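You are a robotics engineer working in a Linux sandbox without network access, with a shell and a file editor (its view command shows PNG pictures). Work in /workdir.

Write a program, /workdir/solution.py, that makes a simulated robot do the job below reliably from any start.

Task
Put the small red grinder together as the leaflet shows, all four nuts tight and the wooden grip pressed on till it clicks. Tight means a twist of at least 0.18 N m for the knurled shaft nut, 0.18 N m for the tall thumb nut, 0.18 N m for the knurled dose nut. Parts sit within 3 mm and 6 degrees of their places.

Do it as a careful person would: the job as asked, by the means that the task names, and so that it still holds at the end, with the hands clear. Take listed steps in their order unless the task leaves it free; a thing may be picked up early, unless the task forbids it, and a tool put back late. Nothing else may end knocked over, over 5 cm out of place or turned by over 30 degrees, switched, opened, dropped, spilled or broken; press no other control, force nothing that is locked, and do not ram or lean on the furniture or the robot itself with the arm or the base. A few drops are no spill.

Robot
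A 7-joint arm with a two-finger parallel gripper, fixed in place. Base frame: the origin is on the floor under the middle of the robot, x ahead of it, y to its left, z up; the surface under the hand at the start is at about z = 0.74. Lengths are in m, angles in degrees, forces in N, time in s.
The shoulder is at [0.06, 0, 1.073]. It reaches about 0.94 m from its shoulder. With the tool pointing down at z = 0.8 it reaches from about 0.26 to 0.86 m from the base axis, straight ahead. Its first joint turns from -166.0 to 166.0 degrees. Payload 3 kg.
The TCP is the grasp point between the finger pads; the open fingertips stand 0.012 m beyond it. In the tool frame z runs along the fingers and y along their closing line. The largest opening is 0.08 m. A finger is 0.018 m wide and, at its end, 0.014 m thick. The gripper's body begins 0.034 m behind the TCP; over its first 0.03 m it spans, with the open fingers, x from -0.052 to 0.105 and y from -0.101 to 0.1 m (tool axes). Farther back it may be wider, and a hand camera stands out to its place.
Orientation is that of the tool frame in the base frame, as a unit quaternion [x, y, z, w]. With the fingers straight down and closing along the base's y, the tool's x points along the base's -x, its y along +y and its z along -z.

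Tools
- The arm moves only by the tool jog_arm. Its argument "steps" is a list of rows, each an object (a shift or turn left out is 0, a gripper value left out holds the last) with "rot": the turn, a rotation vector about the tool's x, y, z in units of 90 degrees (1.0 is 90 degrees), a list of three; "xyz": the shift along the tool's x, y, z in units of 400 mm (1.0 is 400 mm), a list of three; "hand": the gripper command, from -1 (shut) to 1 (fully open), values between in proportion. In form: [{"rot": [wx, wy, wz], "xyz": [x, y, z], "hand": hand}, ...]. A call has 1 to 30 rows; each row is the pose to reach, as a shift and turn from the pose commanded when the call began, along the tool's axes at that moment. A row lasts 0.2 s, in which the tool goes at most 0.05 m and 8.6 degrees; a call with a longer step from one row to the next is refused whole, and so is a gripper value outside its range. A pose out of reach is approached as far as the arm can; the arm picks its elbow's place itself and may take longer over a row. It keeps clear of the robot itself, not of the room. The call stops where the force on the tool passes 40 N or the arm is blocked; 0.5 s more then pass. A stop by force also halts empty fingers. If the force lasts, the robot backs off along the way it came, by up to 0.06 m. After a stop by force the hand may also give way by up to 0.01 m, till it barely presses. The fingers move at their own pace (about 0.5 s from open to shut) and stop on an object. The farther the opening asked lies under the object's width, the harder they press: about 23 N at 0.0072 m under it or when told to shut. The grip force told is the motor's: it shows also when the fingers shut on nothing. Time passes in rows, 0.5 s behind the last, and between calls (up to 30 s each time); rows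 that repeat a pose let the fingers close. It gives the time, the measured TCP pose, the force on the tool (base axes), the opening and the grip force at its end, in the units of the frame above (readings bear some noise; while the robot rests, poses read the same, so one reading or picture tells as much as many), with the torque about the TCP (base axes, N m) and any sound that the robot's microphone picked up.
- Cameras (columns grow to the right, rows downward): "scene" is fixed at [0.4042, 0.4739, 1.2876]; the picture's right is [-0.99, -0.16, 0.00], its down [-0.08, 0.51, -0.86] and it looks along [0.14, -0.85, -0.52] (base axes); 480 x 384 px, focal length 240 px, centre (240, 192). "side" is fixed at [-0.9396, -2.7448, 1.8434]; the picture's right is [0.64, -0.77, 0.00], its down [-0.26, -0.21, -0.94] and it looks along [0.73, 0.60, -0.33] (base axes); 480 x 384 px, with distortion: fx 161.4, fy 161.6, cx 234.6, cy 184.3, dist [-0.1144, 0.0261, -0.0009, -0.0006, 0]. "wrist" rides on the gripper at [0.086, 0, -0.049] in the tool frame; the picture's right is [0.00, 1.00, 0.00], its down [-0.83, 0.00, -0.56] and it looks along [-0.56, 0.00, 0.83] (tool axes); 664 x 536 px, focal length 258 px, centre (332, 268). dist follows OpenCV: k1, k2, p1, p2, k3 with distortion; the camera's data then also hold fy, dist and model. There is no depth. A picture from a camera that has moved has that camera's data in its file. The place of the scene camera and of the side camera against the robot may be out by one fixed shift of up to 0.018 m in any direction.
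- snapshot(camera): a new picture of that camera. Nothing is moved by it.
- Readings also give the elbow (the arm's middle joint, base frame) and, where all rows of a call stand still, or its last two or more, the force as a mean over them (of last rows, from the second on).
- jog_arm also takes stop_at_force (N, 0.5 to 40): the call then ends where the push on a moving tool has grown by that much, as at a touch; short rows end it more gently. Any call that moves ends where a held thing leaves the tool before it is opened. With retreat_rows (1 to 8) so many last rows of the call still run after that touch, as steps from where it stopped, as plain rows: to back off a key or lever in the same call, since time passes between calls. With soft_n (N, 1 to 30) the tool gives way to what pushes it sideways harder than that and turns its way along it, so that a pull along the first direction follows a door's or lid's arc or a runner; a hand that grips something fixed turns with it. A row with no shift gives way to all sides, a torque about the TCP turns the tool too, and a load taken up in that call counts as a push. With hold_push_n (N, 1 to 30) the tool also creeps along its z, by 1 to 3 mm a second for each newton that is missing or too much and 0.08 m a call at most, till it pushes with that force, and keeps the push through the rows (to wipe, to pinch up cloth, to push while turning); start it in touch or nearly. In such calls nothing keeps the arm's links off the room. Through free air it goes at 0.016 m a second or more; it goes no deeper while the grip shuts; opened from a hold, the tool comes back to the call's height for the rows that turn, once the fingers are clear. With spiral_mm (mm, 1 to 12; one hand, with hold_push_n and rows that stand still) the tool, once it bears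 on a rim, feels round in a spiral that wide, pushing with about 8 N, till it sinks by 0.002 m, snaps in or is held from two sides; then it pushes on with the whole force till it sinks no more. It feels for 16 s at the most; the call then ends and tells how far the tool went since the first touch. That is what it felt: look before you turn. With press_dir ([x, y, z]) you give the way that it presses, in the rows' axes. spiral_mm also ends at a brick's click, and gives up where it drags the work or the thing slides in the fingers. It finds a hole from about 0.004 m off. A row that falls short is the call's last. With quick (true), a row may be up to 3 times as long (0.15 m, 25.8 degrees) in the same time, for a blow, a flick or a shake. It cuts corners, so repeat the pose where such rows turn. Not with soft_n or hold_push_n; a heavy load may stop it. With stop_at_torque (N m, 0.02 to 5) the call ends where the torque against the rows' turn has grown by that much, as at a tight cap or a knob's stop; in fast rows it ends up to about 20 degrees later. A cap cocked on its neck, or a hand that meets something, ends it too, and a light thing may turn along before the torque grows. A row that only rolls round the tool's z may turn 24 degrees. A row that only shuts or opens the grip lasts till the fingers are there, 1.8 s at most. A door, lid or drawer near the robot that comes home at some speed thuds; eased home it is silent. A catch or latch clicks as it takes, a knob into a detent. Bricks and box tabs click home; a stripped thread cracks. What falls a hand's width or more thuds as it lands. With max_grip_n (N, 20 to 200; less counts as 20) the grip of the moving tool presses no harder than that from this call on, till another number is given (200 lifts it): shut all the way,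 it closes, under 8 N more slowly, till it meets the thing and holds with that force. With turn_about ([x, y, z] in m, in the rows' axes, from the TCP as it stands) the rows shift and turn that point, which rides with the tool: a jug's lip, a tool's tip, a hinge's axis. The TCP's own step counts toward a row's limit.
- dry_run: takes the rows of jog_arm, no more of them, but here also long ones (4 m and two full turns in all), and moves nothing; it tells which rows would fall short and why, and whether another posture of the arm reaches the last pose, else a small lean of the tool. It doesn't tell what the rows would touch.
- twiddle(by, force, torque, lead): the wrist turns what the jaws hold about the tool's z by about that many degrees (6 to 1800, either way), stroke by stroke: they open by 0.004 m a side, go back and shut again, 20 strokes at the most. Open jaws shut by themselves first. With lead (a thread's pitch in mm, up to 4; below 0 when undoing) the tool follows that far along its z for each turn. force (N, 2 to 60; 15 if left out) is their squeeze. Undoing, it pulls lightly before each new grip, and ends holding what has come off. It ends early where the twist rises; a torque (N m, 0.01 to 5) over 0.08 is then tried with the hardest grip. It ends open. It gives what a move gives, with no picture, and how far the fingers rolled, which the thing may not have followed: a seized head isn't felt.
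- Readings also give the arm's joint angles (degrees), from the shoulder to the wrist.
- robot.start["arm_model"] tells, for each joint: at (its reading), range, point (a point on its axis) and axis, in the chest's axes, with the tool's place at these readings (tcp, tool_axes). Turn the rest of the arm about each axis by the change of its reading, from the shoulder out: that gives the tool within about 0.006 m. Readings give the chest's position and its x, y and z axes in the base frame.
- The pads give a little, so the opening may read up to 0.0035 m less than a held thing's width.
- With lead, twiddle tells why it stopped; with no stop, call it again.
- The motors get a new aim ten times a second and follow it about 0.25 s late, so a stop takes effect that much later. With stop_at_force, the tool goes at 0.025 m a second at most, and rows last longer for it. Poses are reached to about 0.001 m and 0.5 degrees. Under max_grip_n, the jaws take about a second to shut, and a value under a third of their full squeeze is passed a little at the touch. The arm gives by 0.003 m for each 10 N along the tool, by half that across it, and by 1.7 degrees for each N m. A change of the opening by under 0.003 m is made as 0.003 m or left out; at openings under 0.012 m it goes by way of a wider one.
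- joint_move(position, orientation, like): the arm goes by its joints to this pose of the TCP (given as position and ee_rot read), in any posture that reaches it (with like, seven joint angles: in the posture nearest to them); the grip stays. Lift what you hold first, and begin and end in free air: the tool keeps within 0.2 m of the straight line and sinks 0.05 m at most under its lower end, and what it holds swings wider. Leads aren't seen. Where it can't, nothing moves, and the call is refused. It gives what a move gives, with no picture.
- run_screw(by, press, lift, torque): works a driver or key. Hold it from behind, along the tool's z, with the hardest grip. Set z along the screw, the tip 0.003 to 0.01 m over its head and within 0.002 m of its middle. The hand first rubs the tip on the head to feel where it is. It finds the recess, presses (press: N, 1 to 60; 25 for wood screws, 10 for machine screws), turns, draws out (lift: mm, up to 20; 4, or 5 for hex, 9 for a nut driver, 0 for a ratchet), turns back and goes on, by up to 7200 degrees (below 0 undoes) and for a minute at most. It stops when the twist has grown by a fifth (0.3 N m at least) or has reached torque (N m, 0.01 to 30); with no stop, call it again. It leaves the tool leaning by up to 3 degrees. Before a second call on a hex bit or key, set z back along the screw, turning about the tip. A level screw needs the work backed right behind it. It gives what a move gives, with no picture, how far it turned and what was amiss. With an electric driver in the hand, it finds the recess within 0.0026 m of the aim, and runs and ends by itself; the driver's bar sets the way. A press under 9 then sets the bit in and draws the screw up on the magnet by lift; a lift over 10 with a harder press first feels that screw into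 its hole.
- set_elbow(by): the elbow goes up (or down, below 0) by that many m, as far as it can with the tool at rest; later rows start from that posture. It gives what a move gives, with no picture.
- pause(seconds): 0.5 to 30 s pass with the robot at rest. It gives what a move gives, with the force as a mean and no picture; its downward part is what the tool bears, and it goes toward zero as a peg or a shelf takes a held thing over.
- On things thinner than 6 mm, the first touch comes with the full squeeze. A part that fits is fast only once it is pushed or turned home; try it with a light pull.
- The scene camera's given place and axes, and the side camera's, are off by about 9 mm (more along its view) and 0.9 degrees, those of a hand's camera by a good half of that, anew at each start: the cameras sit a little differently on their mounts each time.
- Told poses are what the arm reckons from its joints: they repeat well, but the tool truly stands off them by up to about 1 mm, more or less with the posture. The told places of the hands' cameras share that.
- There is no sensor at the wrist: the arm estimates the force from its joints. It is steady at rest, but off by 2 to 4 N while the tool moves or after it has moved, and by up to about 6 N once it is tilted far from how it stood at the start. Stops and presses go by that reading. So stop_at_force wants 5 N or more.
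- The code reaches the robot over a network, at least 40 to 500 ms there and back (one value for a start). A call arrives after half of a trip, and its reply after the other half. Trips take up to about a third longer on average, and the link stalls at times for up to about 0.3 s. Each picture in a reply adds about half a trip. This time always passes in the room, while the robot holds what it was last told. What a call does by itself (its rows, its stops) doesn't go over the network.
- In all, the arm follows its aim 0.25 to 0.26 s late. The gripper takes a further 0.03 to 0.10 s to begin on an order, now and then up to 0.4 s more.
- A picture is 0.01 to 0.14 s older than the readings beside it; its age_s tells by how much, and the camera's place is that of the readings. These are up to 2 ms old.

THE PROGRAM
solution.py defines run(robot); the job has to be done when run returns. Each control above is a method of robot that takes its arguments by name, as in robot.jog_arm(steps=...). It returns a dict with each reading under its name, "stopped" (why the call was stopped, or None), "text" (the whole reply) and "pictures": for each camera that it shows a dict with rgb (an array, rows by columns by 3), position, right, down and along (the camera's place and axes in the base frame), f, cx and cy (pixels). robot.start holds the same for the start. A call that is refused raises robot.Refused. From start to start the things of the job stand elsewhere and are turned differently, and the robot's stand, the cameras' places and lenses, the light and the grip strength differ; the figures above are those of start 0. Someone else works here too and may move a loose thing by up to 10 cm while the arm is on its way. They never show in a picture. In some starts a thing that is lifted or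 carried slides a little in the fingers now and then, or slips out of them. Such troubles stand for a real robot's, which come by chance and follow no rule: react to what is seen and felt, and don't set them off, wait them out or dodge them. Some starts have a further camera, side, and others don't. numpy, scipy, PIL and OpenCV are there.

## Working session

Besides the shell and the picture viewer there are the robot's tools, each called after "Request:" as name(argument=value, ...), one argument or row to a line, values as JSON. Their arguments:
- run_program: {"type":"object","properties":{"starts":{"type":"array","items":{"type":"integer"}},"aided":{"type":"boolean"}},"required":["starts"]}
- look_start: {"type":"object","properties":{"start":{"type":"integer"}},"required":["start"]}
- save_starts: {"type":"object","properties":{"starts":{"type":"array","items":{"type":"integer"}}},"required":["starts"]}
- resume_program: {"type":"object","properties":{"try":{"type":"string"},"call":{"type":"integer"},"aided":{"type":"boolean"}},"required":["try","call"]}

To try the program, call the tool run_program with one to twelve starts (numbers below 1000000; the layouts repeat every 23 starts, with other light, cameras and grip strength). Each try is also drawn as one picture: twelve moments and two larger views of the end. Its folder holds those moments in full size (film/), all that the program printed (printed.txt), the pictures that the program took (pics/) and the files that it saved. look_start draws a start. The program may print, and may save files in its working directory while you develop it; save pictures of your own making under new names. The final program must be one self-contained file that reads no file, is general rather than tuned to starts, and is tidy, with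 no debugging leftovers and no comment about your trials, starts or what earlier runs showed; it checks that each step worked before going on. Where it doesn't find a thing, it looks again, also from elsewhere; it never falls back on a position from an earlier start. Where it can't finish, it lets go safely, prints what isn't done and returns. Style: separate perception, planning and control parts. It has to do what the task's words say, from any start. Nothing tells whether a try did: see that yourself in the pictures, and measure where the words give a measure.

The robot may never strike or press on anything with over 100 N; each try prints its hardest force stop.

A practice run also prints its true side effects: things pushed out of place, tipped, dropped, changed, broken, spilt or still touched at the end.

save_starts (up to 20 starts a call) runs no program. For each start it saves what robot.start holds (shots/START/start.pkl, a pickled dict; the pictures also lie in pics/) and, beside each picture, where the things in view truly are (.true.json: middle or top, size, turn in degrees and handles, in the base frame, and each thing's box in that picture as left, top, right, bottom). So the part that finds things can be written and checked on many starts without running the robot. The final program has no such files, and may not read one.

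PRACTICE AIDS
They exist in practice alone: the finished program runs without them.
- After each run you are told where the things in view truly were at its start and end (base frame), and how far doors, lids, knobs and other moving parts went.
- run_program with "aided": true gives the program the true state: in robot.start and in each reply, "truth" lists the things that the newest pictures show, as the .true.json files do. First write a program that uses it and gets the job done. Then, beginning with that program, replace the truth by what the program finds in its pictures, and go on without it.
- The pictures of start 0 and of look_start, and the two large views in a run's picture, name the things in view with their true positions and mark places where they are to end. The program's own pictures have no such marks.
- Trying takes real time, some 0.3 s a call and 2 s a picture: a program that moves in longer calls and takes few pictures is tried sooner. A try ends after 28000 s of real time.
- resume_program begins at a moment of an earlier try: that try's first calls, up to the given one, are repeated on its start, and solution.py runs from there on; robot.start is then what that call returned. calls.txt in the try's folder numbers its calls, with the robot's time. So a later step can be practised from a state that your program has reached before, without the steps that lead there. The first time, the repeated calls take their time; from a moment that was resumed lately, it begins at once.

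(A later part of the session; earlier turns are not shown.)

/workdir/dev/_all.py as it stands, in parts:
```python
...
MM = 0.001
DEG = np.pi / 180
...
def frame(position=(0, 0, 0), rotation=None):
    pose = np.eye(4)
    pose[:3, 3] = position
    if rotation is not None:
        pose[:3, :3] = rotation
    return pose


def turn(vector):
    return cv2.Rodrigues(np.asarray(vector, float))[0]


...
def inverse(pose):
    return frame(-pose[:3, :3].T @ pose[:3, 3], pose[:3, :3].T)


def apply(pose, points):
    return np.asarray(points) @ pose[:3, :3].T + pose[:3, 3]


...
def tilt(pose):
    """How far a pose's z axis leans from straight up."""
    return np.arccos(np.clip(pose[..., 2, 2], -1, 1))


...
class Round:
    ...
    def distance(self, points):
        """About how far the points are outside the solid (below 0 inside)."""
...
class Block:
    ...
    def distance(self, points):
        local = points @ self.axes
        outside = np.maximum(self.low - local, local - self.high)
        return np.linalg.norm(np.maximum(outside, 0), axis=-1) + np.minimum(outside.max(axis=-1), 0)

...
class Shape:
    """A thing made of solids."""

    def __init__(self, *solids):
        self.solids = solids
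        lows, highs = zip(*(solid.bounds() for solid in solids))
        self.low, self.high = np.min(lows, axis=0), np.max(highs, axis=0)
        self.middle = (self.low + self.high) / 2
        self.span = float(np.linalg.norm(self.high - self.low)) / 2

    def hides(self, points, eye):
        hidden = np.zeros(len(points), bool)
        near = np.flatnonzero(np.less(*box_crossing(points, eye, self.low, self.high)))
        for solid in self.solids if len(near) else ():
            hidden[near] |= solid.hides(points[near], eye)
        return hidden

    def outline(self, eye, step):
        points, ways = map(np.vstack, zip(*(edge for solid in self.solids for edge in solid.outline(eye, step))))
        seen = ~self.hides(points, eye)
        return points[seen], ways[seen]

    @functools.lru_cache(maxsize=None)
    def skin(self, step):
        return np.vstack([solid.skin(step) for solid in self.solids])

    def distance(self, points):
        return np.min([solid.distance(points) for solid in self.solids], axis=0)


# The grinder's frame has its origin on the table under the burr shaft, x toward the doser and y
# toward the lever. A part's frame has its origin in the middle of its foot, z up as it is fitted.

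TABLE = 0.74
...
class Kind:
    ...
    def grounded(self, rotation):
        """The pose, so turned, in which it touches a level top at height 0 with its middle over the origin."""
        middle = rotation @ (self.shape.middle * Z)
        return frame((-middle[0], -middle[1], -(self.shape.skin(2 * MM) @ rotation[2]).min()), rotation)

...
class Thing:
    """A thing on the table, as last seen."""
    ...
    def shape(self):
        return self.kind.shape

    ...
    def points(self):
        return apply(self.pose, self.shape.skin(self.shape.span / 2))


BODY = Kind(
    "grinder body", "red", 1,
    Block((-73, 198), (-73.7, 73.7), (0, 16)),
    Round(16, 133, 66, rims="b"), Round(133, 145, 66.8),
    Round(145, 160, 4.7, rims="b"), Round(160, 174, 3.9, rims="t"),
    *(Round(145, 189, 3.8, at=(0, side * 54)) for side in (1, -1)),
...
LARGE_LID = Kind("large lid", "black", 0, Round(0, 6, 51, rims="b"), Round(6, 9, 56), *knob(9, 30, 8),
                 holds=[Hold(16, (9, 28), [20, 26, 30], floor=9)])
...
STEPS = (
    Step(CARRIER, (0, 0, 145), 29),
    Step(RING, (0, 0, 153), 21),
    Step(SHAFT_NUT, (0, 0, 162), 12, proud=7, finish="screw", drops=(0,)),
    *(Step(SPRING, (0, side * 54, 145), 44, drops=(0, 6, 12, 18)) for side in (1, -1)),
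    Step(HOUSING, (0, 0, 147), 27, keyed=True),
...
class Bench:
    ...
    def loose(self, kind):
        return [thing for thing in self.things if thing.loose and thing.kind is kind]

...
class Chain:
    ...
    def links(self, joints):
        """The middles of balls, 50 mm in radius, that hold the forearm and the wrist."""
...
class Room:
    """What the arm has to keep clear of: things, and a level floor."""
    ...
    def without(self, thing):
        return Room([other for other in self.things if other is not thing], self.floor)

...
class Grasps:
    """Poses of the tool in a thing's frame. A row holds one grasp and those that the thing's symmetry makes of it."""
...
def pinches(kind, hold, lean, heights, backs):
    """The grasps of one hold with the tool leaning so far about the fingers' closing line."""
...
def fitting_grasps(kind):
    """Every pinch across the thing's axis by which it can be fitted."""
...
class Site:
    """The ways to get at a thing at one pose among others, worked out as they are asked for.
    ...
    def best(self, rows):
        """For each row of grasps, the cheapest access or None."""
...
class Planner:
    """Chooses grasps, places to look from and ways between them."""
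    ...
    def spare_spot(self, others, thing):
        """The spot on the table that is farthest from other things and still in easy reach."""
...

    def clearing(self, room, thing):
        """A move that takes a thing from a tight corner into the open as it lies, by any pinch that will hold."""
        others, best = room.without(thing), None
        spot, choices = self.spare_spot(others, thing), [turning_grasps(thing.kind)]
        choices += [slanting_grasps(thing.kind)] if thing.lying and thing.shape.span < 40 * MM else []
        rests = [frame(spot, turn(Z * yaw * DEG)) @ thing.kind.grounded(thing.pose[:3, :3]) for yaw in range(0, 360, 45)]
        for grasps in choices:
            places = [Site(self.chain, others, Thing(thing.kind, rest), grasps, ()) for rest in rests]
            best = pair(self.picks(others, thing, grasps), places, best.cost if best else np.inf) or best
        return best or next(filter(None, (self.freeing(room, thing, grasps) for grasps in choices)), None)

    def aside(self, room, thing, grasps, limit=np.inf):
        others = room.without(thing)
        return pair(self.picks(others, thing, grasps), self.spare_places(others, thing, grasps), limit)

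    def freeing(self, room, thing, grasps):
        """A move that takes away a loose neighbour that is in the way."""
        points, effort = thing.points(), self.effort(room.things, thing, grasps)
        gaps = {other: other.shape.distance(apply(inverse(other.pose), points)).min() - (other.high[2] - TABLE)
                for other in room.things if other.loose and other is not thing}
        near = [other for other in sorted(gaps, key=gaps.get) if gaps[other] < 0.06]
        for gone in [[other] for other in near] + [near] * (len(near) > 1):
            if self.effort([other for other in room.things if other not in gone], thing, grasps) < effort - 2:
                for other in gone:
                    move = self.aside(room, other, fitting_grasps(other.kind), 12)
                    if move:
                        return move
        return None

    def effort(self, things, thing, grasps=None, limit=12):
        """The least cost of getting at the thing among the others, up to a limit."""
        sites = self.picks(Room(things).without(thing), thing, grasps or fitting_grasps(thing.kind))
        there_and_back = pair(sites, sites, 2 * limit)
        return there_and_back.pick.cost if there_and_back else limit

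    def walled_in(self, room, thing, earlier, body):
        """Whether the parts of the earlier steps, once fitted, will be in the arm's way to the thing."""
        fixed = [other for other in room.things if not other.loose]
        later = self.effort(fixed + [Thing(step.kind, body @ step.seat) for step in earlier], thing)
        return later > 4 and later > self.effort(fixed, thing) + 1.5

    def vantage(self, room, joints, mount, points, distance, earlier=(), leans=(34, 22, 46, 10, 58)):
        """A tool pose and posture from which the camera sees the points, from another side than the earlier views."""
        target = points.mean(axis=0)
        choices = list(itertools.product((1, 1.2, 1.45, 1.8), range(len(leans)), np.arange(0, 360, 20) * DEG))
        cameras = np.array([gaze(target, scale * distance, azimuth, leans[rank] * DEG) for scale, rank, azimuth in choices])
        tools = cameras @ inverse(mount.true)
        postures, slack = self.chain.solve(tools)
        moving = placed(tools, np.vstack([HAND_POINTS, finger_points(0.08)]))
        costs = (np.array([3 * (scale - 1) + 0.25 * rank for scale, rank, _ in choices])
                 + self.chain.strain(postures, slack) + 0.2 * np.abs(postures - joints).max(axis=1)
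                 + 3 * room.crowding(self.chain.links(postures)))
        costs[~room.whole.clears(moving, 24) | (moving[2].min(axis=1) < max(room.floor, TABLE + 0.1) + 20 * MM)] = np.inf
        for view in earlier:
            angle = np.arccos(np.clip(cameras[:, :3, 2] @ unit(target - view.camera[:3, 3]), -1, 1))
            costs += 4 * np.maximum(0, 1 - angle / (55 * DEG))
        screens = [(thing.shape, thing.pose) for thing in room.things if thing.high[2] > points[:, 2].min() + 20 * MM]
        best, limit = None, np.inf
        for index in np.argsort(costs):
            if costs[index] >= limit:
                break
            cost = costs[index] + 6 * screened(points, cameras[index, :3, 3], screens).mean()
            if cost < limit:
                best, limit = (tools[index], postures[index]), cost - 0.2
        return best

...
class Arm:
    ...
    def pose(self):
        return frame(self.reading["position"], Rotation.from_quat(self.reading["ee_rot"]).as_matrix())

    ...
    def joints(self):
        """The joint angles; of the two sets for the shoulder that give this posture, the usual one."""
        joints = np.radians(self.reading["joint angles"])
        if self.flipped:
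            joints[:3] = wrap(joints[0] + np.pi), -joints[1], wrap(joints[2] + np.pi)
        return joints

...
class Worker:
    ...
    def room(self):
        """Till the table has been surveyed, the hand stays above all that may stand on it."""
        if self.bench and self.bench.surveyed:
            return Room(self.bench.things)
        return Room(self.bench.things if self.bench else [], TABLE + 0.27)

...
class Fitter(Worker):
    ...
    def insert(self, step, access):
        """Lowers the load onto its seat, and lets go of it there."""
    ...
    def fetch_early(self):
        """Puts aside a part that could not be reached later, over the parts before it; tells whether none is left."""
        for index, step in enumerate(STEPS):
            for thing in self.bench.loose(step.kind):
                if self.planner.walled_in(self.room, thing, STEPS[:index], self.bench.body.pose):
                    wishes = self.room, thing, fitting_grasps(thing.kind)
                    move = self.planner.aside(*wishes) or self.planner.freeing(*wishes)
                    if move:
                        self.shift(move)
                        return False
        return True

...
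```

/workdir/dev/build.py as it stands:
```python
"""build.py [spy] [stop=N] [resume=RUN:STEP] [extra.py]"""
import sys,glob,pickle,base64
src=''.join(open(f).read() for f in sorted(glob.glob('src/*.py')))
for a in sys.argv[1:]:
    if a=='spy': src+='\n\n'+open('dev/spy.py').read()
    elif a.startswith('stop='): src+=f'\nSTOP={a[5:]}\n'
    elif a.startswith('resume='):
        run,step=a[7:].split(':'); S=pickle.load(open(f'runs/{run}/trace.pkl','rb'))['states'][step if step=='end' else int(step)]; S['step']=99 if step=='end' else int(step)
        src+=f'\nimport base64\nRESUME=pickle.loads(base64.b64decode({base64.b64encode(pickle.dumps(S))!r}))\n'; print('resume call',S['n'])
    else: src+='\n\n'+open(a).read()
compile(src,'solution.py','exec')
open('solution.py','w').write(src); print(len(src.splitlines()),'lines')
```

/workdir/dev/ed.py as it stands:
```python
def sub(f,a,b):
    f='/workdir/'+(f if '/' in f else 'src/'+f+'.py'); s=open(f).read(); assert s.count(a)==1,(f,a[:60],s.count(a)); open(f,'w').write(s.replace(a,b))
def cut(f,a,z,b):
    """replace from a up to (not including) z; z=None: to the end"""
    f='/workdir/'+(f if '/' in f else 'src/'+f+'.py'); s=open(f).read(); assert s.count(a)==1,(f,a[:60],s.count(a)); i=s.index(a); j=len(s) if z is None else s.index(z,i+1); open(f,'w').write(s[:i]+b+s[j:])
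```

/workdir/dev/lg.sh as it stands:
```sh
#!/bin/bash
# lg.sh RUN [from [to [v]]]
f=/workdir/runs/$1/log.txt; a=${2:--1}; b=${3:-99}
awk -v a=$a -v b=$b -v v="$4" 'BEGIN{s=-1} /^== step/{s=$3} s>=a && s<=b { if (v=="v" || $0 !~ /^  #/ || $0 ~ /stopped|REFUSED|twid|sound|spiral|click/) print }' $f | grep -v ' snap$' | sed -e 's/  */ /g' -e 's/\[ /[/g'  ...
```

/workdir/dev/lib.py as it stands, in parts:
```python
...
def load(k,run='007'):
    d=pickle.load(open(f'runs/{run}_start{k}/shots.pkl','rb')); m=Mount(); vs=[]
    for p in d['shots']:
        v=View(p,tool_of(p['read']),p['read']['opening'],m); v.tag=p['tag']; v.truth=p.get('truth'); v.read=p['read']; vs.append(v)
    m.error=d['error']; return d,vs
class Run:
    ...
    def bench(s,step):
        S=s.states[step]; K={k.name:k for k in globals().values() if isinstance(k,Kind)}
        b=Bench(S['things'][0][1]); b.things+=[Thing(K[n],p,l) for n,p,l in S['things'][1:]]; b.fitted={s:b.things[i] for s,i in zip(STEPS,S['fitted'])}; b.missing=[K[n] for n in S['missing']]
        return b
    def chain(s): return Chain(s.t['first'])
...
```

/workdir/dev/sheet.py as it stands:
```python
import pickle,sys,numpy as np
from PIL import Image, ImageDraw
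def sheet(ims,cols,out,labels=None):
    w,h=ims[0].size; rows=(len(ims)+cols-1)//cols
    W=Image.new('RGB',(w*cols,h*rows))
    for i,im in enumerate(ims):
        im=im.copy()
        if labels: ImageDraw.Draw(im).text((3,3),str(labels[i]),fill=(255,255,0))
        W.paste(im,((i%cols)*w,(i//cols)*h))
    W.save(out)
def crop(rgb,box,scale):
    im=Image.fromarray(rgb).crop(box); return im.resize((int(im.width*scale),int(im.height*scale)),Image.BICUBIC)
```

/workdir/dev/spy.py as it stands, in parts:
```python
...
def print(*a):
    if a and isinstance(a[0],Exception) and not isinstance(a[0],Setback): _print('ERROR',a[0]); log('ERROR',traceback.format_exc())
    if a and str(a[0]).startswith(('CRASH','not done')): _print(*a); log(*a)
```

```bash
cd /workdir && cp -r src /workdir/dev/src_ctx11 && python3 - <<'E'
import sys; sys.path.insert(0,'dev')
from ed import *
sub('f_plan','''@functools.lru_cache(maxsize=None)
def turning_grasps(kind):''','''@functools.lru_cache(maxsize=None)
def stretching_grasps(kind):
    """Finely graded pinches with the fingertips, for a thing at the very end of the arm's reach."""
    hold = kind.holds[0]
    heights = list(enumerate(hold.heights[-1] + np.array([0, 1.5]) * MM))
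    return Grasps(kind, [grasp for lean in np.arange(-40, 41) * DEG
                         for grasp in pinches(kind, hold, lean, heights, np.array([0, 2, 4]) * MM)])


@functools.lru_cache(maxsize=None)
def turning_grasps(kind):''')
sub('f_plan','''        return best or next(filter(None, (self.freeing(room, thing, grasps) for grasps in choices)), None)
''','''        return (best or next(filter(None, (self.freeing(room, thing, grasps) for grasps in choices)), None)
                or self.aside(room, thing, stretching_grasps(thing.kind)))
''')
sub('f_plan','''        """Whether the parts of the earlier steps, once fitted, will be in the arm's way to the thing."""''',
'''        """Whether the thing will be harder to get at, or beyond reach, once the parts of the earlier steps are fitted."""''')
sub('f_plan','''        return later > 4 and later > self.effort(fixed, thing) + 1.5''','''        return later > 4 and later > min(self.effort(fixed, thing), 10) + 1.5''')
sub('i_job','''self.planner.aside(*wishes) or self.planner.freeing(*wishes)''','''self.planner.aside(*wishes) or self.planner.freeing(*wishes) or self.planner.clearing(self.room, thing)''')
E
cat > dev/t_early.py <<'E'
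from lib import *
for run in sys.argv[1:]:
    R=Run(run); b=R.bench(0); P=Planner(R.chain()); room=Room(b.things); fixed=[t for t in b.things if not t.loose]
    for i,step in enumerate(STEPS):
        for th in b.loose(step.kind):
            later=P.effort(fixed+[Thing(s.kind,R.body@s.seat) for s in STEPS[:i]],th)
            if later>3.5:
                t0=time.time(); w=P.walled_in(room,th,STEPS[:i],R.body); g=fitting_grasps(th.kind); how='aside'; mv=P.aside(room,th,g)
                if not mv: how='free'; mv=P.freeing(room,th,g)
                if not mv: how='clear'; mv=P.clearing(room,th)
                s=''
                if mv:
                    a=mv.pick; T=a.thing.pose@a.grasp; balls=P.chain.links(a.joints[None])[0]
                    s=f'{how} {a.thing.kind.name} c{a.cost:.1f} lean{180-tilt(T)/DEG:.1f} grasp{a.grasp[:3,3]*1000} q{np.degrees(a.joints).round()} ball{BODY.shape.distance(apply(inverse(R.body),balls)).min()*1000:.1f}'
                print(run,th.kind.name,(apply(inverse(R.body),th.middle)*1000).round(),f'later {later:.1f} now {P.effort(fixed,th):.1f}',w,s,f'{time.time()-t0:.0f}s',flush=True)
E
python3 dev/t_early.py 025_start14
```

```text
025_start14 large lid [-143.   19.   14.] later 12.0 now 12.0 True  38s
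```

```bash
cd /workdir && cat > dev/t_lid2.py <<'E'
from lib import *
R=Run(sys.argv[1]); b=R.bench(0); ch=R.chain(); P=Planner(ch); th=b.loose(LARGE_LID)[0]
for t in b.things:
    if np.linalg.norm(t.middle-th.middle)<0.3: print(t.kind.name,(apply(inverse(R.body),t.middle)*1000).round())
g=stretching_grasps(LARGE_LID); print(g.poses.shape)
for things in ([t for t in b.things if not t.loose],b.things):
    others=Room(things).without(th); s=Site(ch,others,th,g); t0=time.time()
    acc=[(g.costs[r]+a.cost,a) for r,a in enumerate(s.best(list(range(len(g.costs))))) if a]
    acc.sort(key=lambda e:e[0]); print(len(acc),time.time()-t0)
    for c,a in acc[:6]:
        T=a.thing.pose@a.grasp; balls=ch.links(a.joints[None])[0]
        print(f'{c:.1f} c{a.cost:.1f} lean{180-tilt(T)/DEG:.1f} grasp{a.grasp[:3,3]*1000} q{np.degrees(a.joints).round()} ball{BODY.shape.distance(apply(inverse(R.body),balls)).min()*1000:.1f}',a.open_way)
E
python3 dev/t_lid2.py 025_start14
```

```text
grinder body [63.  2. 95.]
easel [-325. -120.  131.]
large lid [-143.   19.   14.]
hopper [ -88. -136.   50.]
small lid [  9. 201.  15.]
ring stand [ -30. -200.    8.]
burr carrier [  81. -141.    8.]
thumb nut [  37. -221.   13.]
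(464, 36, 4, 4)
5 14.42400074005127
10.2 c9.0 lean7.9 grasp[-0.362 -0.304 34.867] q[  41.   81.   -0.   32.   -1.   59. -178.] ball51.5 ()
10.7 c10.2 lean7.8 grasp[-0.304 -0.362 33.367] q[  41.   82.    0.   30.    0.   60. -189.] ball51.6 ()
10.7 c9.4 lean6.8 grasp[-2.837 -3.382 33.375] q[  41.   80.    0.   33.    0.   60. -189.] ball52.5 ()
10.9 c8.8 lean6.8 grasp[-2.837 -3.382 34.875] q[  41.   80.    0.   34.    0.   60. -189.] ball53.6 ()
11.2 c9.6 lean7.8 grasp[-1.59  -1.895 34.867] q[  41.   79.    0.   36.    0.   57. -189.] ball51.6 ()
0 14.9342622756958
```

```bash
cd /workdir && python3 - <<'E'
import sys; sys.path.insert(0,'dev')
from ed import *
sub('f_plan','''        return (best or next(filter(None, (self.freeing(room, thing, grasps) for grasps in choices)), None)
                or self.aside(room, thing, stretching_grasps(thing.kind)))
''','''        return best or next(filter(None, (self.freeing(room, thing, grasps, 16) for grasps in choices)), None)
''')
sub('f_plan','''        rests = [frame(spot, turn(Z * yaw * DEG)) @ thing.kind.grounded(''','''        choices += [stretching_grasps(thing.kind)] if np.linalg.norm(thing.middle - self.chain.shoulder) > 0.8 else []
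        rests = [frame(spot, turn(Z * yaw * DEG)) @ thing.kind.grounded(''')
sub('f_plan','def freeing(self, room, thing, grasps):','def freeing(self, room, thing, grasps, limit=12):')
sub('f_plan','thing.points(), self.effort(room.things, thing, grasps)','thing.points(), self.effort(room.things, thing, grasps, limit)')
sub('f_plan','if other not in gone], thing, grasps) < effort - 2','if other not in gone], thing, grasps, limit) < effort - 2')
E
python3 dev/t_early.py 025_start14; (python3 dev/t_early.py $(cd runs; ls -d 025_start1[235-9] 025_start2*) > /tmp/e1.txt 2>&1 &  python3 dev/t_early.py $(cd runs; ls -d 022_*) > /tmp/e2.txt 2>&1; wait); cat /tmp/e1.txt /tmp/e2.txt | sed 's/  */ /g'
```

```text
025_start14 large lid [-143.   19.   14.] later 12.0 now 12.0 True clear hopper c0.0 lean0.3 grasp[-53.4   0.   91.4] q[ 56.  52.  -0.  75.  -0.  53. -34.] ball145.3 68s
025_start12 thumb nut [ 190. -135. 11.] later 12.0 now 12.0 True clear thumb nut c1.5 lean1.7 grasp[-3.4 3.102 18.672] q[ 23. 22. -1. 150. -1. 9. -135.] ball150.3 26s
025_start12 thumb nut [ 190. -135. 11.] later 12.0 now 12.0 True clear thumb nut c1.5 lean1.7 grasp[-3.4 3.102 18.672] q[ 23. 22. -1. 150. -1. 9. -135.] ball150.3 24s
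025_start13 thumb nut [ 18. -144. 13.] later 12.0 now 12.0 True clear thumb nut c1.9 lean28.9 grasp[-6.308 -2.778 19.516] q[ 82. 43. -6. 102. -20. 56. -22.] ball143.6 21s
025_start13 thumb nut [ 18. -144. 13.] later 12.0 now 12.0 True clear thumb nut c1.9 lean28.9 grasp[-6.308 -2.778 19.516] q[ 82. 43. -6. 102. -20. 56. -22.] ball143.6 20s
025_start15 doser star [-155. 40. 10.] later 4.6 now 3.1 False aside doser star c3.1 lean4.9 grasp[ 0.19 -0.227 26.539] q[49. 51. 2. 87. 4. 45. 52.] ball90.3 4s
025_start17 thumb nut [ 31. -127. 13.] later 12.0 now 12.0 True clear thumb nut c1.5 lean19.7 grasp[-6.117 -4.747 18.377] q[ 51. 31. -10. 128. -28. 31. -35.] ball134.6 24s
025_start17 thumb nut [ 31. -127. 13.] later 12.0 now 12.0 True clear thumb nut c1.5 lean19.7 grasp[-6.117 -4.747 18.377] q[ 51. 31. -10. 128. -28. 31. -35.] ball134.6 20s
025_start19 wooden grip [ 2. -167. 11.] later 12.0 now 12.0 True clear hopper c0.0 lean0.1 grasp[26.7 46.246 91.4 ] q[-35. 46. -0. 86. -0. 48. -5.] ball128.6 49s
025_start20 thumb nut [ 57. -139. 13.] later 12.0 now 12.0 True clear thumb nut c2.6 lean30.1 grasp[-2.944 -1.7 19. ] q[ 28. 48. -17. 101. -37. 29. -74.] ball159.6 26s
025_start20 thumb nut [ 57. -139. 13.] later 12.0 now 12.0 True clear thumb nut c2.6 lean30.1 grasp[-2.944 -1.7 19. ] q[ 28. 48. -17. 101. -37. 29. -74.] ball159.6 30s
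025_start22 wooden grip [ 180. -202. 11.] later 12.0 now 12.0 True clear wooden grip c6.8 lean1.9 grasp[-4.618 1.451 18.249] q[ 41. 19. 6. 161. 2. 0. -178.] ball191.3 29s
022_start115 spring [ -29. -125. 9.] later 4.7 now 4.7 False free hopper c0.0 lean0.4 grasp[26.7 46.246 91.4 ] q[-22. 41. 0. 96. 0. 44. 7.] ball116.3 30s
022_start115 spring [ -29. -125. 9.] later 4.7 now 4.7 False free hopper c0.0 lean0.4 grasp[26.7 46.246 91.4 ] q[-22. 41. 0. 96. 0. 44. 7.] ball116.3 31s
022_start115 thumb nut [ 47. -97. 12.] later 12.0 now 12.0 True clear burr carrier c0.0 lean0.3 grasp[ 0. 0. 21.8] q[-13. 34. 0. 122. 0. 24. -43.] ball124.1 45s
022_start115 thumb nut [ 47. -97. 12.] later 12.0 now 12.0 True clear burr carrier c0.0 lean0.3 grasp[ 0. 0. 21.8] q[-13. 34. 0. 122. 0. 24. -43.] ball124.1 49s
022_start116 thumb nut [ 178. -185. 13.] later 12.0 now 12.0 True clear thumb nut c0.5 lean13.1 grasp[-6.702 0.429 19.219] q[ 87. 30. -17. 138. -22. 9. -127.] ball194.8 25s
022_start116 thumb nut [ 178. -185. 13.] later 12.0 now 12.0 True clear thumb nut c0.5 lean13.1 grasp[-6.702 0.429 19.219] q[ 87. 30. -17. 138. -22. 9. -127.] ball194.8 26s
022_start118 thumb nut [ -80. -221. 12.] later 12.0 now 12.0 True clear thumb nut c0.2 lean0.7 grasp[-3.4 0. 19. ] q[ 31. 63. 0. 67. 1. 50. -166.] ball111.3 30s
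022_start118 thumb nut [ -80. -221. 12.] later 12.0 now 12.0 True clear thumb nut c0.2 lean0.7 grasp[-3.4 0. 19. ] q[ 31. 63. 0. 67. 1. 50. -166.] ball111.3 28s
022_start121 thumb nut [-79. 17. 10.] later 12.0 now 12.0 True 3s
022_start121 thumb nut [-79. 17. 10.] later 12.0 now 12.0 True 2s
022_start121 large lid [-143. 34. 14.] later 12.0 now 6.2 True free hopper c0.0 lean1.5 grasp[-34.325 40.907 91.4 ] q[ 15. 52. 0. 75. 1. 53. -25.] ball142.9 17s
022_start124 sweeper [-70. 96. 6.] later 5.1 now 5.1 False aside sweeper c5.2 lean19.9 grasp[-0.891 -0.747 18.195] q[ 10. 33. 7. 123. 21. 38. -143.] ball78.4 3s
```

```bash
cd /workdir && python3 - <<'E'
import sys; sys.path.insert(0,'dev')
from ed import *
cut('f_plan','    def clearing(self, room, thing):','        rests = [frame(spot, turn(Z * yaw * DEG)) @ thing.kind.grounded(','''    def makeshifts(self, thing):
        """Sets of pinches that will do to shift a thing as it lies."""
        small_and_lying = thing.lying and thing.shape.span < 40 * MM
        far = np.linalg.norm(thing.middle - self.chain.shoulder) > 0.8
        return [grasps(thing.kind) for grasps, apt in
                ((slanting_grasps, small_and_lying), (turning_grasps, True), (stretching_grasps, far)) if apt]

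    def clearing(self, room, thing):
        """A move that takes a thing from a tight corner into the open as it lies, by any pinch that will hold."""
        others, best = room.without(thing), None
        spot, choices = self.spare_spot(others, thing), self.makeshifts(thing)
''')
cut('f_plan','        """Whether the thing will be harder to get at','    def vantage','''        """Whether the thing will be harder to get at, or beyond reach, once the parts of the earlier steps are fitted."""
        fixed = [other for other in room.things if not other.loose]
        built = fixed + [Thing(step.kind, body @ step.seat) for step in earlier]
        later = self.effort(built, thing)
        return (later > 4 and later > self.effort(fixed, thing) + 1.5
                or later > 10 and all(self.effort(built, thing, grasps) > 10 for grasps in self.makeshifts(thing)))

''')
E
cat > dev/t_wall.py <<'E'
from lib import *
for run in sys.argv[1:]:
    R=Run(run); b=R.bench(0); P=Planner(R.chain()); room=Room(b.things); t0=time.time()
    print(run,[(th.kind.name,(apply(inverse(R.body),th.middle)*1000).round()) for i,step in enumerate(STEPS) for th in b.loose(step.kind) if P.walled_in(room,th,STEPS[:i],R.body)],f'{time.time()-t0:.0f}s',flush=True)
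E
(python3 dev/t_wall.py $(cd runs; ls -d 025_*) > /tmp/e1.txt 2>&1 &  python3 dev/t_wall.py $(cd runs; ls -d 022_*) > /tmp/e2.txt 2>&1; wait); cat /tmp/e1.txt /tmp/e2.txt | sed 's/  */ /g'
```

```text
025_start12 [] 21s
025_start13 [] 25s
025_start14 [('large lid', array([-143., 19., 14.]))] 47s
025_start15 [] 14s
025_start16 [] 14s
025_start17 [] 48s
025_start18 [] 24s
025_start19 [] 31s
025_start20 [] 27s
025_start21 [] 17s
025_start22 [] 22s
022_start115 [] 50s
022_start116 [] 35s
022_start117 [] 10s
022_start118 [] 42s
022_start119 [] 12s
022_start120 [] 10s
022_start121 [('thumb nut', array([-79., 17., 10.])), ('thumb nut', array([-79., 17., 10.])), ('large lid', array([-143., 34., 14.]))] 21s
022_start122 [] 17s
022_start123 [] 11s
022_start124 [] 29s
022_start125 [] 9s
022_start126 [] 11s
```

```bash
cd /workdir && python3 dev/build.py spy stop=0
```

```text
2881 lines
```

Request:
run_program(
  starts=[37,60,144],
  aided=true,
)

```text
start 37: the program ran to its end; ended at 401 s after 148 calls; force stops 0; side effects: none; picture: runs/026_start37/film.png
truly, at the start (base frame, m): burr carrier middle [0.412, 0.499, 0.747], turned 99.0 degrees; burr ring middle [0.295, 0.562, 0.744], turned 47.0 degrees; burr housing middle [0.301, 0.707, 0.765], turned -42.0 degrees; amber hopper middle [0.535, 0.614, 0.789], turned -55.0 degrees; finger guard middle [0.459, 0.759, 0.778], turned -65.0 degrees; large hopper lid middle [0.685, 0.544, 0.755], turned 59.0 degrees; doser star middle [0.867, 0.082, 0.75], turned -135.0 degrees; dose plate middle [0.75, 0.201, 0.747], turned -30.0 degrees; doser sweeper middle [0.849, 0.19, 0.746], turned 46.0 degrees; doser glass middle [0.669, 0.055, 0.779], turned -48.0 degrees; small doser lid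 middle [0.706, 0.307, 0.755], turned -34.0 degrees; grounds tray middle [0.57, 0.248, 0.748], turned -46.0 degrees; knurled shaft nut middle [0.115, 0.705, 0.747], turned -103.0 degrees; tall thumb nut middle [0.327, 0.549, 0.753], turned -125.0 degrees; tall thumb nut middle [0.387, 0.586, 0.753], turned 15.0 degrees; knurled dose nut middle [0.657, 0.211, 0.749], turned 130.0 degrees
truly, at the end (base frame, m): burr carrier middle [0.412, 0.499, 0.747], turned 99.0 degrees; burr ring middle [0.295, 0.562, 0.744], turned 47.0 degrees; burr housing middle [0.301, 0.707, 0.765], turned -42.0 degrees; amber hopper middle [0.535, 0.614, 0.789], turned -55.0 degrees; finger guard middle [0.459, 0.759, 0.778], turned -65.0 degrees; large hopper lid middle [0.786, -0.035, 0.755], turned -116.0 degrees; doser star middle [0.867, 0.082, 0.75], turned -135.0 degrees; dose plate middle [0.75, 0.201, 0.747], turned -30.0 degrees; doser sweeper middle [0.849, 0.19, 0.746], turned 46.0 degrees; doser glass middle [0.669, 0.055, 0.779], turned -48.0 degrees; small doser lid middle [0.706, 0.307, 0.755], turned -34.0 degrees; grounds tray middle [0.57, 0.248, 0.748], turned -46.0 degrees; knurled shaft nut middle [0.115, 0.705, 0.747], turned -103.0 degrees; tall thumb nut middle [0.327, 0.549, 0.753], turned -125.0 degrees; tall thumb nut middle [0.387, 0.586, 0.753], turned 15.0 degrees; knurled dose nut middle [0.657, 0.211, 0.749], turned 130.0 degrees

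start 60: the program ran to its end; ended at 359 s after 124 calls; force stops 0; side effects: none; picture: runs/026_start60/film.png
truly, at the start (base frame, m): burr carrier middle [0.412, 0.499, 0.747], turned 99.0 degrees; burr ring middle [0.295, 0.562, 0.744], turned 47.0 degrees; coil spring middle [0.314, 0.495, 0.751], turned 131.0 degrees; burr housing middle [0.301, 0.707, 0.765], turned -42.0 degrees; amber hopper middle [0.535, 0.614, 0.789], turned -55.0 degrees; finger guard middle [0.459, 0.759, 0.778], turned -65.0 degrees; large hopper lid middle [0.685, 0.544, 0.755], turned 59.0 degrees; doser star middle [0.867, 0.082, 0.75], turned -135.0 degrees; dose plate middle [0.75, 0.201, 0.747], turned -30.0 degrees; doser sweeper middle [0.849, 0.19, 0.746], turned 46.0 degrees; doser glass middle [0.669, 0.055, 0.779], turned -48.0 degrees; small doser lid middle [0.706, 0.307, 0.755], turned -34.0 degrees; grounds tray middle [0.57, 0.248, 0.748], turned -46.0 degrees; knurled shaft nut middle [0.115, 0.705, 0.747], turned -103.0 degrees; tall thumb nut middle [0.327, 0.549, 0.753], turned -125.0 degrees; tall thumb nut middle [0.387, 0.586, 0.753], turned 15.0 degrees
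truly, at the end (base frame, m): burr carrier middle [0.412, 0.499, 0.747], turned 99.0 degrees; burr ring middle [0.295, 0.562, 0.744], turned 47.0 degrees; burr housing middle [0.301, 0.707, 0.765], turned -42.0 degrees; amber hopper middle [0.535, 0.614, 0.789], turned -55.0 degrees; finger guard middle [0.459, 0.759, 0.778], turned -65.0 degrees; large hopper lid middle [0.78, -0.038, 0.755], turned -130.0 degrees; doser star middle [0.867, 0.082, 0.75], turned -135.0 degrees; dose plate middle [0.75, 0.201, 0.747], turned -30.0 degrees; doser sweeper middle [0.849, 0.19, 0.746], turned 46.0 degrees; doser glass middle [0.669, 0.055, 0.779], turned -48.0 degrees; small doser lid middle [0.706, 0.307, 0.755], turned -34.0 degrees; grounds tray middle [0.57, 0.248, 0.748], turned -46.0 degrees; knurled shaft nut middle [0.115, 0.705, 0.747], turned -103.0 degrees; tall thumb nut middle [0.327, 0.549, 0.753], turned -125.0 degrees; tall thumb nut middle [0.387, 0.586, 0.753], turned 15.0 degrees; knurled dose nut middle [0.657, 0.211, 0.749], turned 130.0 degrees

start 144: the program ran to its end; ended at 317 s after 117 calls; force stops 0; side effects: none; picture: runs/026_start144/film.png
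truly, at the start (base frame, m): burr carrier middle [0.482, 0.058, 0.747], turned 43.0 degrees; burr ring middle [0.519, 0.474, 0.744], turned -26.0 degrees; coil spring middle [0.574, 0.364, 0.751], turned -16.0 degrees; coil spring middle [0.71, 0.181, 0.751], turned -145.0 degrees; burr housing middle [0.778, 0.457, 0.765], turned -179.0 degrees; amber hopper middle [0.811, 0.161, 0.789], turned -2.0 degrees; finger guard middle [0.792, 0.321, 0.778], turned 42.0 degrees; large hopper lid middle [0.867, -0.014, 0.755], turned 104.0 degrees; doser star middle [0.672, -0.137, 0.75], turned -63.0 degrees; dose plate middle [0.471, -0.255, 0.747], turned -6.0 degrees; doser sweeper middle [0.778, -0.125, 0.746], turned -161.0 degrees; doser glass middle [0.765, -0.296, 0.779], turned 137.0 degrees; small doser lid middle [0.565, -0.308, 0.755], turned 6.0 degrees; grounds tray middle [0.532, -0.145, 0.748], turned -101.0 degrees; knurled shaft nut middle [0.689, 0.265, 0.747], turned 117.0 degrees; tall thumb nut middle [0.511, 0.444, 0.755], turned -45.0 degrees
truly, at the end (base frame, m): burr carrier middle [0.482, 0.058, 0.747], turned 43.0 degrees; amber hopper middle [0.811, 0.161, 0.789], turned -2.0 degrees; large hopper lid middle [0.531, -0.482, 0.755], turned -34.0 degrees; doser star middle [0.672, -0.137, 0.75], turned -63.0 degrees; dose plate middle [0.471, -0.255, 0.747], turned -6.0 degrees; doser sweeper middle [0.778, -0.125, 0.746], turned -161.0 degrees; doser glass middle [0.765, -0.296, 0.779], turned 137.0 degrees; small doser lid middle [0.565, -0.308, 0.755], turned 6.0 degrees; grounds tray middle [0.532, -0.145, 0.748], turned -101.0 degrees; tall thumb nut middle [0.552, 0.16, 0.753], turned -179.0 degrees; knurled dose nut middle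 [0.489, -0.025, 0.749], turned 178.0 degrees
```

```bash
cd /workdir && for s in 37 60 144; do echo "-- $s"; W=170 dev/lg.sh 026_start$s | cut -c1-170; done;  grep -v snap runs/026_start37/log.txt | tail -42 | sed 's/  */ /g' | cut -c1-160
```

```text
-- 37
 calib s0.70 n6 body [569. 456.8 740.] -134.6415927666015 mount [-1.9 3.3 3.3] [-0.2 -0.7 0.1]
 search 0.5 36s found ['grounds tray[149 147 7]', 'large lid[-143 20 15]', 'hopper[-89 -136 50]', 'small lid[9 203 15]', 'burr housing[10 -367 26]', 'rack[209 -270 10]', 
 search 0.3 5s found ['doser glass[213 353 39]', 'doser star[55 475 10]', 'shaft nut[143 -498 7]', 'thumb nut[105 -234 13]'] missing []
 search 0.3 0s found [] missing []
 confirm large lid True s0.88 n3 d[0.1 0.1 0.1] r[0. -0.1 -0.] TRUTH off[-0.1 0.8 -0.1] tilt0 yaw104
 SETBACK something is in the way to the large lid
 confirm large lid True s0.87 n3 d[0. 0.1 0.1] r[0.1 -0.1 -0.] TRUTH off[-0.2 0.6 -0.1] tilt0 yaw104
 #115 [9, 6.0] t301 [-140. 18.1 36.8] l8 F[0.1 -0.9 -1.5] o28.6 g0 q[41 81 1 31 -4 60 -157] the forearm leant on something, up to 24 N stopped in row 9: the arm was block
 SETBACK something is in the way to the large lid
 confirm large lid True s0.87 n3 d[0.1 0.1 0.1] r[-0.1 -0.1 -0.] TRUTH off[-0.3 0.8 -0.3] tilt0 yaw104
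 grip large lid s0.60 n269 o16.3 d[-0.3 -0.1 -0.3] r[-0. -0.1 -0.] TRUTH off[-1. 0.7 -0.5] tilt0 yaw104
 track s0.90 TRUTH off[0.6 0.3 -0.8] tilt1 yaw-71
 #146 [14, 5] t398 [193.2 501.3 36.7] l7 F[1.1 -0.7 -0.2] o16.3 g40 q[10 60 -17 70 14 58 -33] stopped in row 14 (force)
== step 0 burr carrier (call 148) 296MB
hardest [1]
-- 60
 calib s0.72 n6 body [568.9 455.8 740.] -135.37115637920607 mount [2. 3.9 0.9] [0.1 -0. 0.3]
 search 0.5 34s found ['grounds tray[146 148 8]', 'large lid[-144 19 15]', 'hopper[-88 -136 50]', 'doser glass[208 354 39]', 'small lid[9 202 15]', 'burr housing[15 -367 
 search 0.3 0s found [] missing []
 search 0.3 0s found [] missing []
 confirm large lid False s0.25 n2 d[0. 0. 0.] r[0. 0. 0.] TRUTH off[-0.7 -0.2 0.1] tilt0 yaw104
 search 0.5 0s found [] missing ['large lid']
 SETBACK something is not where it was
 search 0.5 0s found ['large lid[-144 18 15]'] missing []
 search 0.3 0s found [] missing []
 confirm large lid True s0.82 n3 d[-0. 0. -0.1] r[-0.2 0.2 -0.] TRUTH off[-0.5 0.6 0.] tilt0 yaw104
 SETBACK something is in the way to the large lid
 #92 [9, 12] t250 [-140.7 17.5 36.4] l7 F[-0.6 -2.1 0.3] o29.4 g0 q[41 81 2 31 -4 60 -167] the forearm leant on something, up to 25 N stopped in row 2: the arm was blocke
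 confirm large lid True s0.82 n3 d[0. 0.1 -0.2] r[-0.2 0.2 0.] TRUTH off[-0.6 0.6 0.1] tilt0 yaw104
 grip large lid s0.50 n234 o16.3 d[0.3 0.3 -0.1] r[0. -0.1 0.] TRUTH off[-0.4 0.4 -0.] tilt0 yaw104
 track s0.86 TRUTH off[0.8 0.8 0.4] tilt0 yaw-86
== step 0 burr carrier (call 124) 321MB
hardest [1]
-- 144
 calib s0.70 n6 body [724.9 20. 740.] -179.76995263455623 mount [-2.8 -0.9 6.8] [-0.1 -0. -0.2]
 search 0.5 33s found ['grounds tray[194 165 6]', 'large lid[-142 34 15]', 'hopper[-86 -141 49]', 'doser glass[-37 318 39]', 'small lid[161 327 15]', 'burr housing[-54 -4
 search 0.3 3s found ['thumb nut[213 -424 13]'] missing []
 search 0.3 0s found [] missing []
 confirm thumb nut True s0.71 n2 d[0.8 -0.1 4.6] r[5.9 -2.2 -1.3] TRUTH off[-0.2 -0.7 -0.7] tilt100 yaw45
 confirm large lid False s0.02 n1 d[0. 0. 0.] r[0. 0. 0.] 
 SETBACK the large lid is not where it was
 confirm large lid False s0.01 n2 d[0. 0. 0.] r[0. 0. 0.] 
 search 0.5 0s found ['large lid[-162 -38 15]'] missing []
 SETBACK something is not where it was
 search 0.3 0s found [] missing []
 confirm large lid True s0.93 n3 d[0.2 -0.1 -0.] r[0. 0.1 0.] TRUTH off[-0.8 -0.1 0.4] tilt0 yaw196
 grip large lid s0.59 n268 o16.7 d[0.1 0. 0.1] r[-0. -0. -0.] TRUTH off[-0.8 0.4 0.5] tilt0 yaw195
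 track s0.89 TRUTH off[1.1 0.2 -0.2] tilt0 yaw56
== step 0 burr carrier (call 117) 298MB
hardest []
 #95 jog_[9, 6.0] t227 [-139.6 18.9 37.4] l8 F[ 0.3 0.2 -1.1] o28.6 g0 q[ 41 82 3 30 -6 61 -156] the forearm leant on something, up to 10 N
 SETBACK something is in the way to the large lid
 #96 jog_[1] h29 t228 [-139.4 18.9 37.3] l7 F[ 0.2 0.2 -1.1] o28.6 g0 q[ 41 82 3 30 -6 62 -156] the forearm leant on something, up to 10 N
 #97 jog_[9, 12] t230 [-139.2 18.7 66.7] l7 F[-0.1 0.2 -0.3] o28.6 g0 q[ 40 75 4 38 -7 60 -156] the forearm leant on something, up to 12 N
 #98 jog_[17, 12] t264 [-139.3 18.3 146.6] l7 F[-0.9 -0.3 -0.6] o28.6 g0 q[ 40 66 4 43 -7 65 -156]
 #99 jog_[23] t269 [241.6 563.5 193.8] l1 F[ 0.8 -2.3 -0.3] o28.6 g0 q[ 4 46 -19 71 14 65 -115]
 #102 jog_[18] t276 [-73.4 69.5 210.6] l1 F[ 1. -1.7 -0.4] o28.6 g0 q[ 46 49 -15 62 12 70 -48]
 #105 jog_[15] t281 [-112.7 -56.1 210.9] l1 F[-1. -0.8 -2.2] o28.6 g0 q[ 56 61 -24 43 22 78 60]
 #108 jog_[1] h29 t284 [-112.7 -56.3 210.7] l1 F[-1. -0.8 -2.3] o28.6 g0 q[ 56 61 -24 43 22 78 60]
 #109 jog_[30] t290 [-137.2 14.5 150.2] l7 F[-0.9 -0.6 -1.4] o28.6 g0 q[ 43 65 -2 44 0 65 -144]
 #110 jog_[2] t291 [-139.7 18.5 149.1] l8 F[-0.7 -1.4 -2.5] o28.6 g0 q[ 42 64 0 45 -3 63 -157]
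 #111 jog_[17, 8] t296 [-138.9 18.8 68.4] l7 F[ 0.6 -2.7 -0.8] o28.6 g0 q[ 42 74 0 40 -4 59 -157]
 confirm large lid True s0.87 n3 d[0. 0.1 0.1] r[ 0.1 -0.1 -0. ] TRUTH off[-0.2 0.6 -0.1] tilt0 yaw104
 #114 jog_[1] t298 [-139.1 18.7 60.1] l7 F[-0.9 -1.2 -0.9] o28.6 g0 q[ 42 75 0 38 -4 59 -157]
 #115 jog_[9, 6.0] t301 [-140. 18.1 36.8] l8 F[ 0.1 -0.9 -1.5] o28.6 g0 q[ 41 81 1 31 -4 60 -157] the forearm leant on something, up to 24 N stopped in row 9: t
 SETBACK something is in the way to the large lid
 #116 jog_[1] h29 t302 [-140. 17.8 36.8] l8 F[ 0.2 -0.9 -1.4] o28.6 g0 q[ 41 81 1 31 -4 60 -157]
 #117 jog_[8, 12] t304 [-140.4 17.8 68.8] l8 F[-1.5 -1.3 -1.5] o28.6 g0 q[ 41 74 1 39 -4 60 -157]
 #118 jog_[25] t340 [240.5 564.1 193. ] l0 F[ 0.7 0.6 -0.7] o28.6 g0 q[ 3 46 -17 71 14 65 -115]
 #121 jog_[18] t346 [-73.5 70.3 209.1] l1 F[ 0.5 -0.8 -0.9] o28.6 g0 q[ 47 50 -16 62 13 70 -49]
 #124 jog_[15] t351 [-112.3 -55.7 211.6] l1 F[ 0. -0.4 0.1] o28.6 g0 q[ 57 61 -25 43 23 78 59]
 #127 jog_[1] h29 t353 [-112.2 -55.8 211.5] l1 F[-0.3 0. 0. ] o28.6 g0 q[ 57 61 -25 43 23 78 59]
 #128 jog_[30] t360 [-137.9 14.9 168.8] l7 F[-1.5 0.1 -1.7] o28.6 g0 q[ 42 64 0 43 -3 66 -144]
 #129 jog_[2] t361 [-139.1 18.8 167.2] l8 F[-0.8 -0.7 -1. ] o28.6 g0 q[ 41 64 2 44 -5 65 -157]
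 #130 join[] t362 [-139.2 18.5 167.5] l8 F[-0.6 -0.8 -0.8] o28.6 g0 q[ 41 64 2 44 -5 65 -157]
 #131 jog_[20, 8] t367 [-139.1 19. 68.7] l8 F[ 0.6 -0.2 -1.5] o28.6 g0 q[ 40 73 3 41 -6 59 -156]
 confirm large lid True s0.87 n3 d[0.1 0.1 0.1] r[-0.1 -0.1 -0. ] TRUTH off[-0.3 0.8 -0.3] tilt0 yaw104
 #134 jog_[1] t369 [-138.7 19. 59.6] l7 F[-1.4 -2. -0.7] o28.6 g0 q[ 41 76 3 38 -6 60 -156]
 #135 jog_[9, 6.0] t371 [-139.9 18.8 36.9] l7 F[-1.7 0.4 -2. ] o28.6 g0 q[ 41 83 3 28 -6 62 -156] the forearm leant on something, up to 6 N
 #136 jog_[1] h0 t372 [-140.2 18.7 36.9] l8 F[-1.9 -0.4 -2.3] o16.3 g40 q[ 41 82 3 29 -6 62 -156] the forearm leant on something, up to 13 N
 grip large lid s0.60 n269 o16.3 d[-0.3 -0.1 -0.3] r[-0. -0.1 -0. ] TRUTH off[-1. 0.7 -0.5] tilt0 yaw104
 #139 jog_[7, 12] t376 [-139.3 18.3 60.2] l7 F[-0.1 -1. -2. ] o16.3 g40 q[ 40 75 3 38 -6 60 -156] the forearm leant on something, up to 30 N
 #140 jog_[21, 12] t381 [-139.9 18.3 160.1] l7 F[-0.4 0.8 -2.2] o16.3 g40 q[ 42 65 0 43 -2 66 -157]
 #141 jog_[29] t387 [191.7 501.1 133.2] l6 F[ 0.1 -0.2 -0.5] o16.3 g40 q[ 19 54 -31 72 23 67 -38]
 #142 set_[0.01] t389 [192.2 501.5 133.2] l6 F[-0.3 -1.8 -0.3] o16.3 g40 q[ 12 51 -20 72 13 65 -33]
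 #143 jog_[15, 8] t392 [193.4 501.5 62.3] l6 F[-0.8 1.6 -1.3] o16.3 g40 q[ 10 57 -18 71 14 59 -33]
 track s0.90 TRUTH off[ 0.6 0.3 -0.8] tilt1 yaw-71
 #146 jog_[14, 5] t398 [193.2 501.3 36.7] l7 F[ 1.1 -0.7 -0.2] o16.3 g40 q[ 10 60 -17 70 14 58 -33] stopped in row 14: the force on the tool changed by as much 
 #147 jog_[1] h29 t399 [193.4 500.4 36.8] l7 F[ 1.4 -1.6 -0.5] o29.2 g0 q[ 10 60 -17 70 14 58 -33]
 #148 jog_[7, 12] t401 [193.4 500.5 62.8] l7 F[ 0. -0.3 -1.6] o29.2 g0 q[ 10 57 -18 72 14 59 -33]
== step 0 burr carrier (call 148) 296MB
hardest [1]
```

```bash
cd /workdir && grep -c "leant on" runs/*/log.txt | grep -v ":0"; grep -h "leant on" runs/01[4-9]*/log.txt runs/02[0-5]*/log.txt | sed 's/  */ /g' | cut -c1-190 | head -20; python3 - <<'E'
import pickle,glob,collections,re
c=collections.Counter()
for f in glob.glob('runs/02[256]*/trace.pkl')+glob.glob('runs/018*/trace.pkl'):
    for r in pickle.load(open(f,'rb'))['replies']:
        if isinstance(r[3],dict):
            for l in r[3]['text'].split('\n'):
                c[re.sub(r'[-\d.]+','#',l.split(': [')[0])[:110]]+=1
for k,v in c.most_common(60): print(v,k)
E
```

```text
runs/015_start29/log.txt:3
runs/026_start37/log.txt:7
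runs/026_start60/log.txt:6
 #67 jog_[9, 6.0] t150 [-141. 34.7 33.4] l5 F[-0.3 -1.1 -0.2] o28.8 g0 q[ -8 73 14 47 -16 56 -176] the forearm leant on something, up to 5 N
 #68 jog_[1] h0 t151 [-141.6 34.5 33.6] l5 F[-0.1 -1.2 -0.1] o16.6 g30 q[ -8 74 14 46 -16 56 -176] the forearm leant on something, up to 6 N
 #71 jog_[7, 12] t156 [-140.5 34.9 57.5] l5 F[ 1. -1.2 -0.5] o16.6 g28 q[ -8 70 15 50 -16 57 -176] the forearm leant on something, up to 11 N
24806 time: #
24806 position
24806 ee_rot
24806 force
24806 ft_torque
24806 opening: #
24806 grasp_force: #
24806 joint angles
24806 elbow
24806 chest position
24806 chest axes
16854 joints allow a turn about the tool's z of
9955 mean force
7094 taken
743 stops so far: #, the hardest at # N
566 stopped in row #: the force on the tool changed by as much as was asked; the commanded pose now lies on the ro
403 fingers rolled: #
403 strokes: #
134 stopped: the twist at the wrist rose to the torque asked for
55 stops so far: #
32 heard: snap
26 stopped in row #: the held thing left the tool; the commanded pose is now the measured one
25 the tool went since the first touch
21 stopped in row #: it sank and bears again, or is held from two sides; the commanded pose is now the measured o
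15 the forearm leant on something, up to # N
8 out of reach, approached as far as the arm can: row # (row #: the arm is stretched; short by # m and # degrees
7 heard: thud
2 stopped in row #: the arm was blocked; the commanded pose is now the measured one
1 out of reach, approached as far as the arm can: row # (row #: the arm would meet the robot's body; short by # 
1 stopped in row #: the force on the tool passed its limit at # N (the readings are from after the stop); the co
1 heard: thud, thud, thud
```

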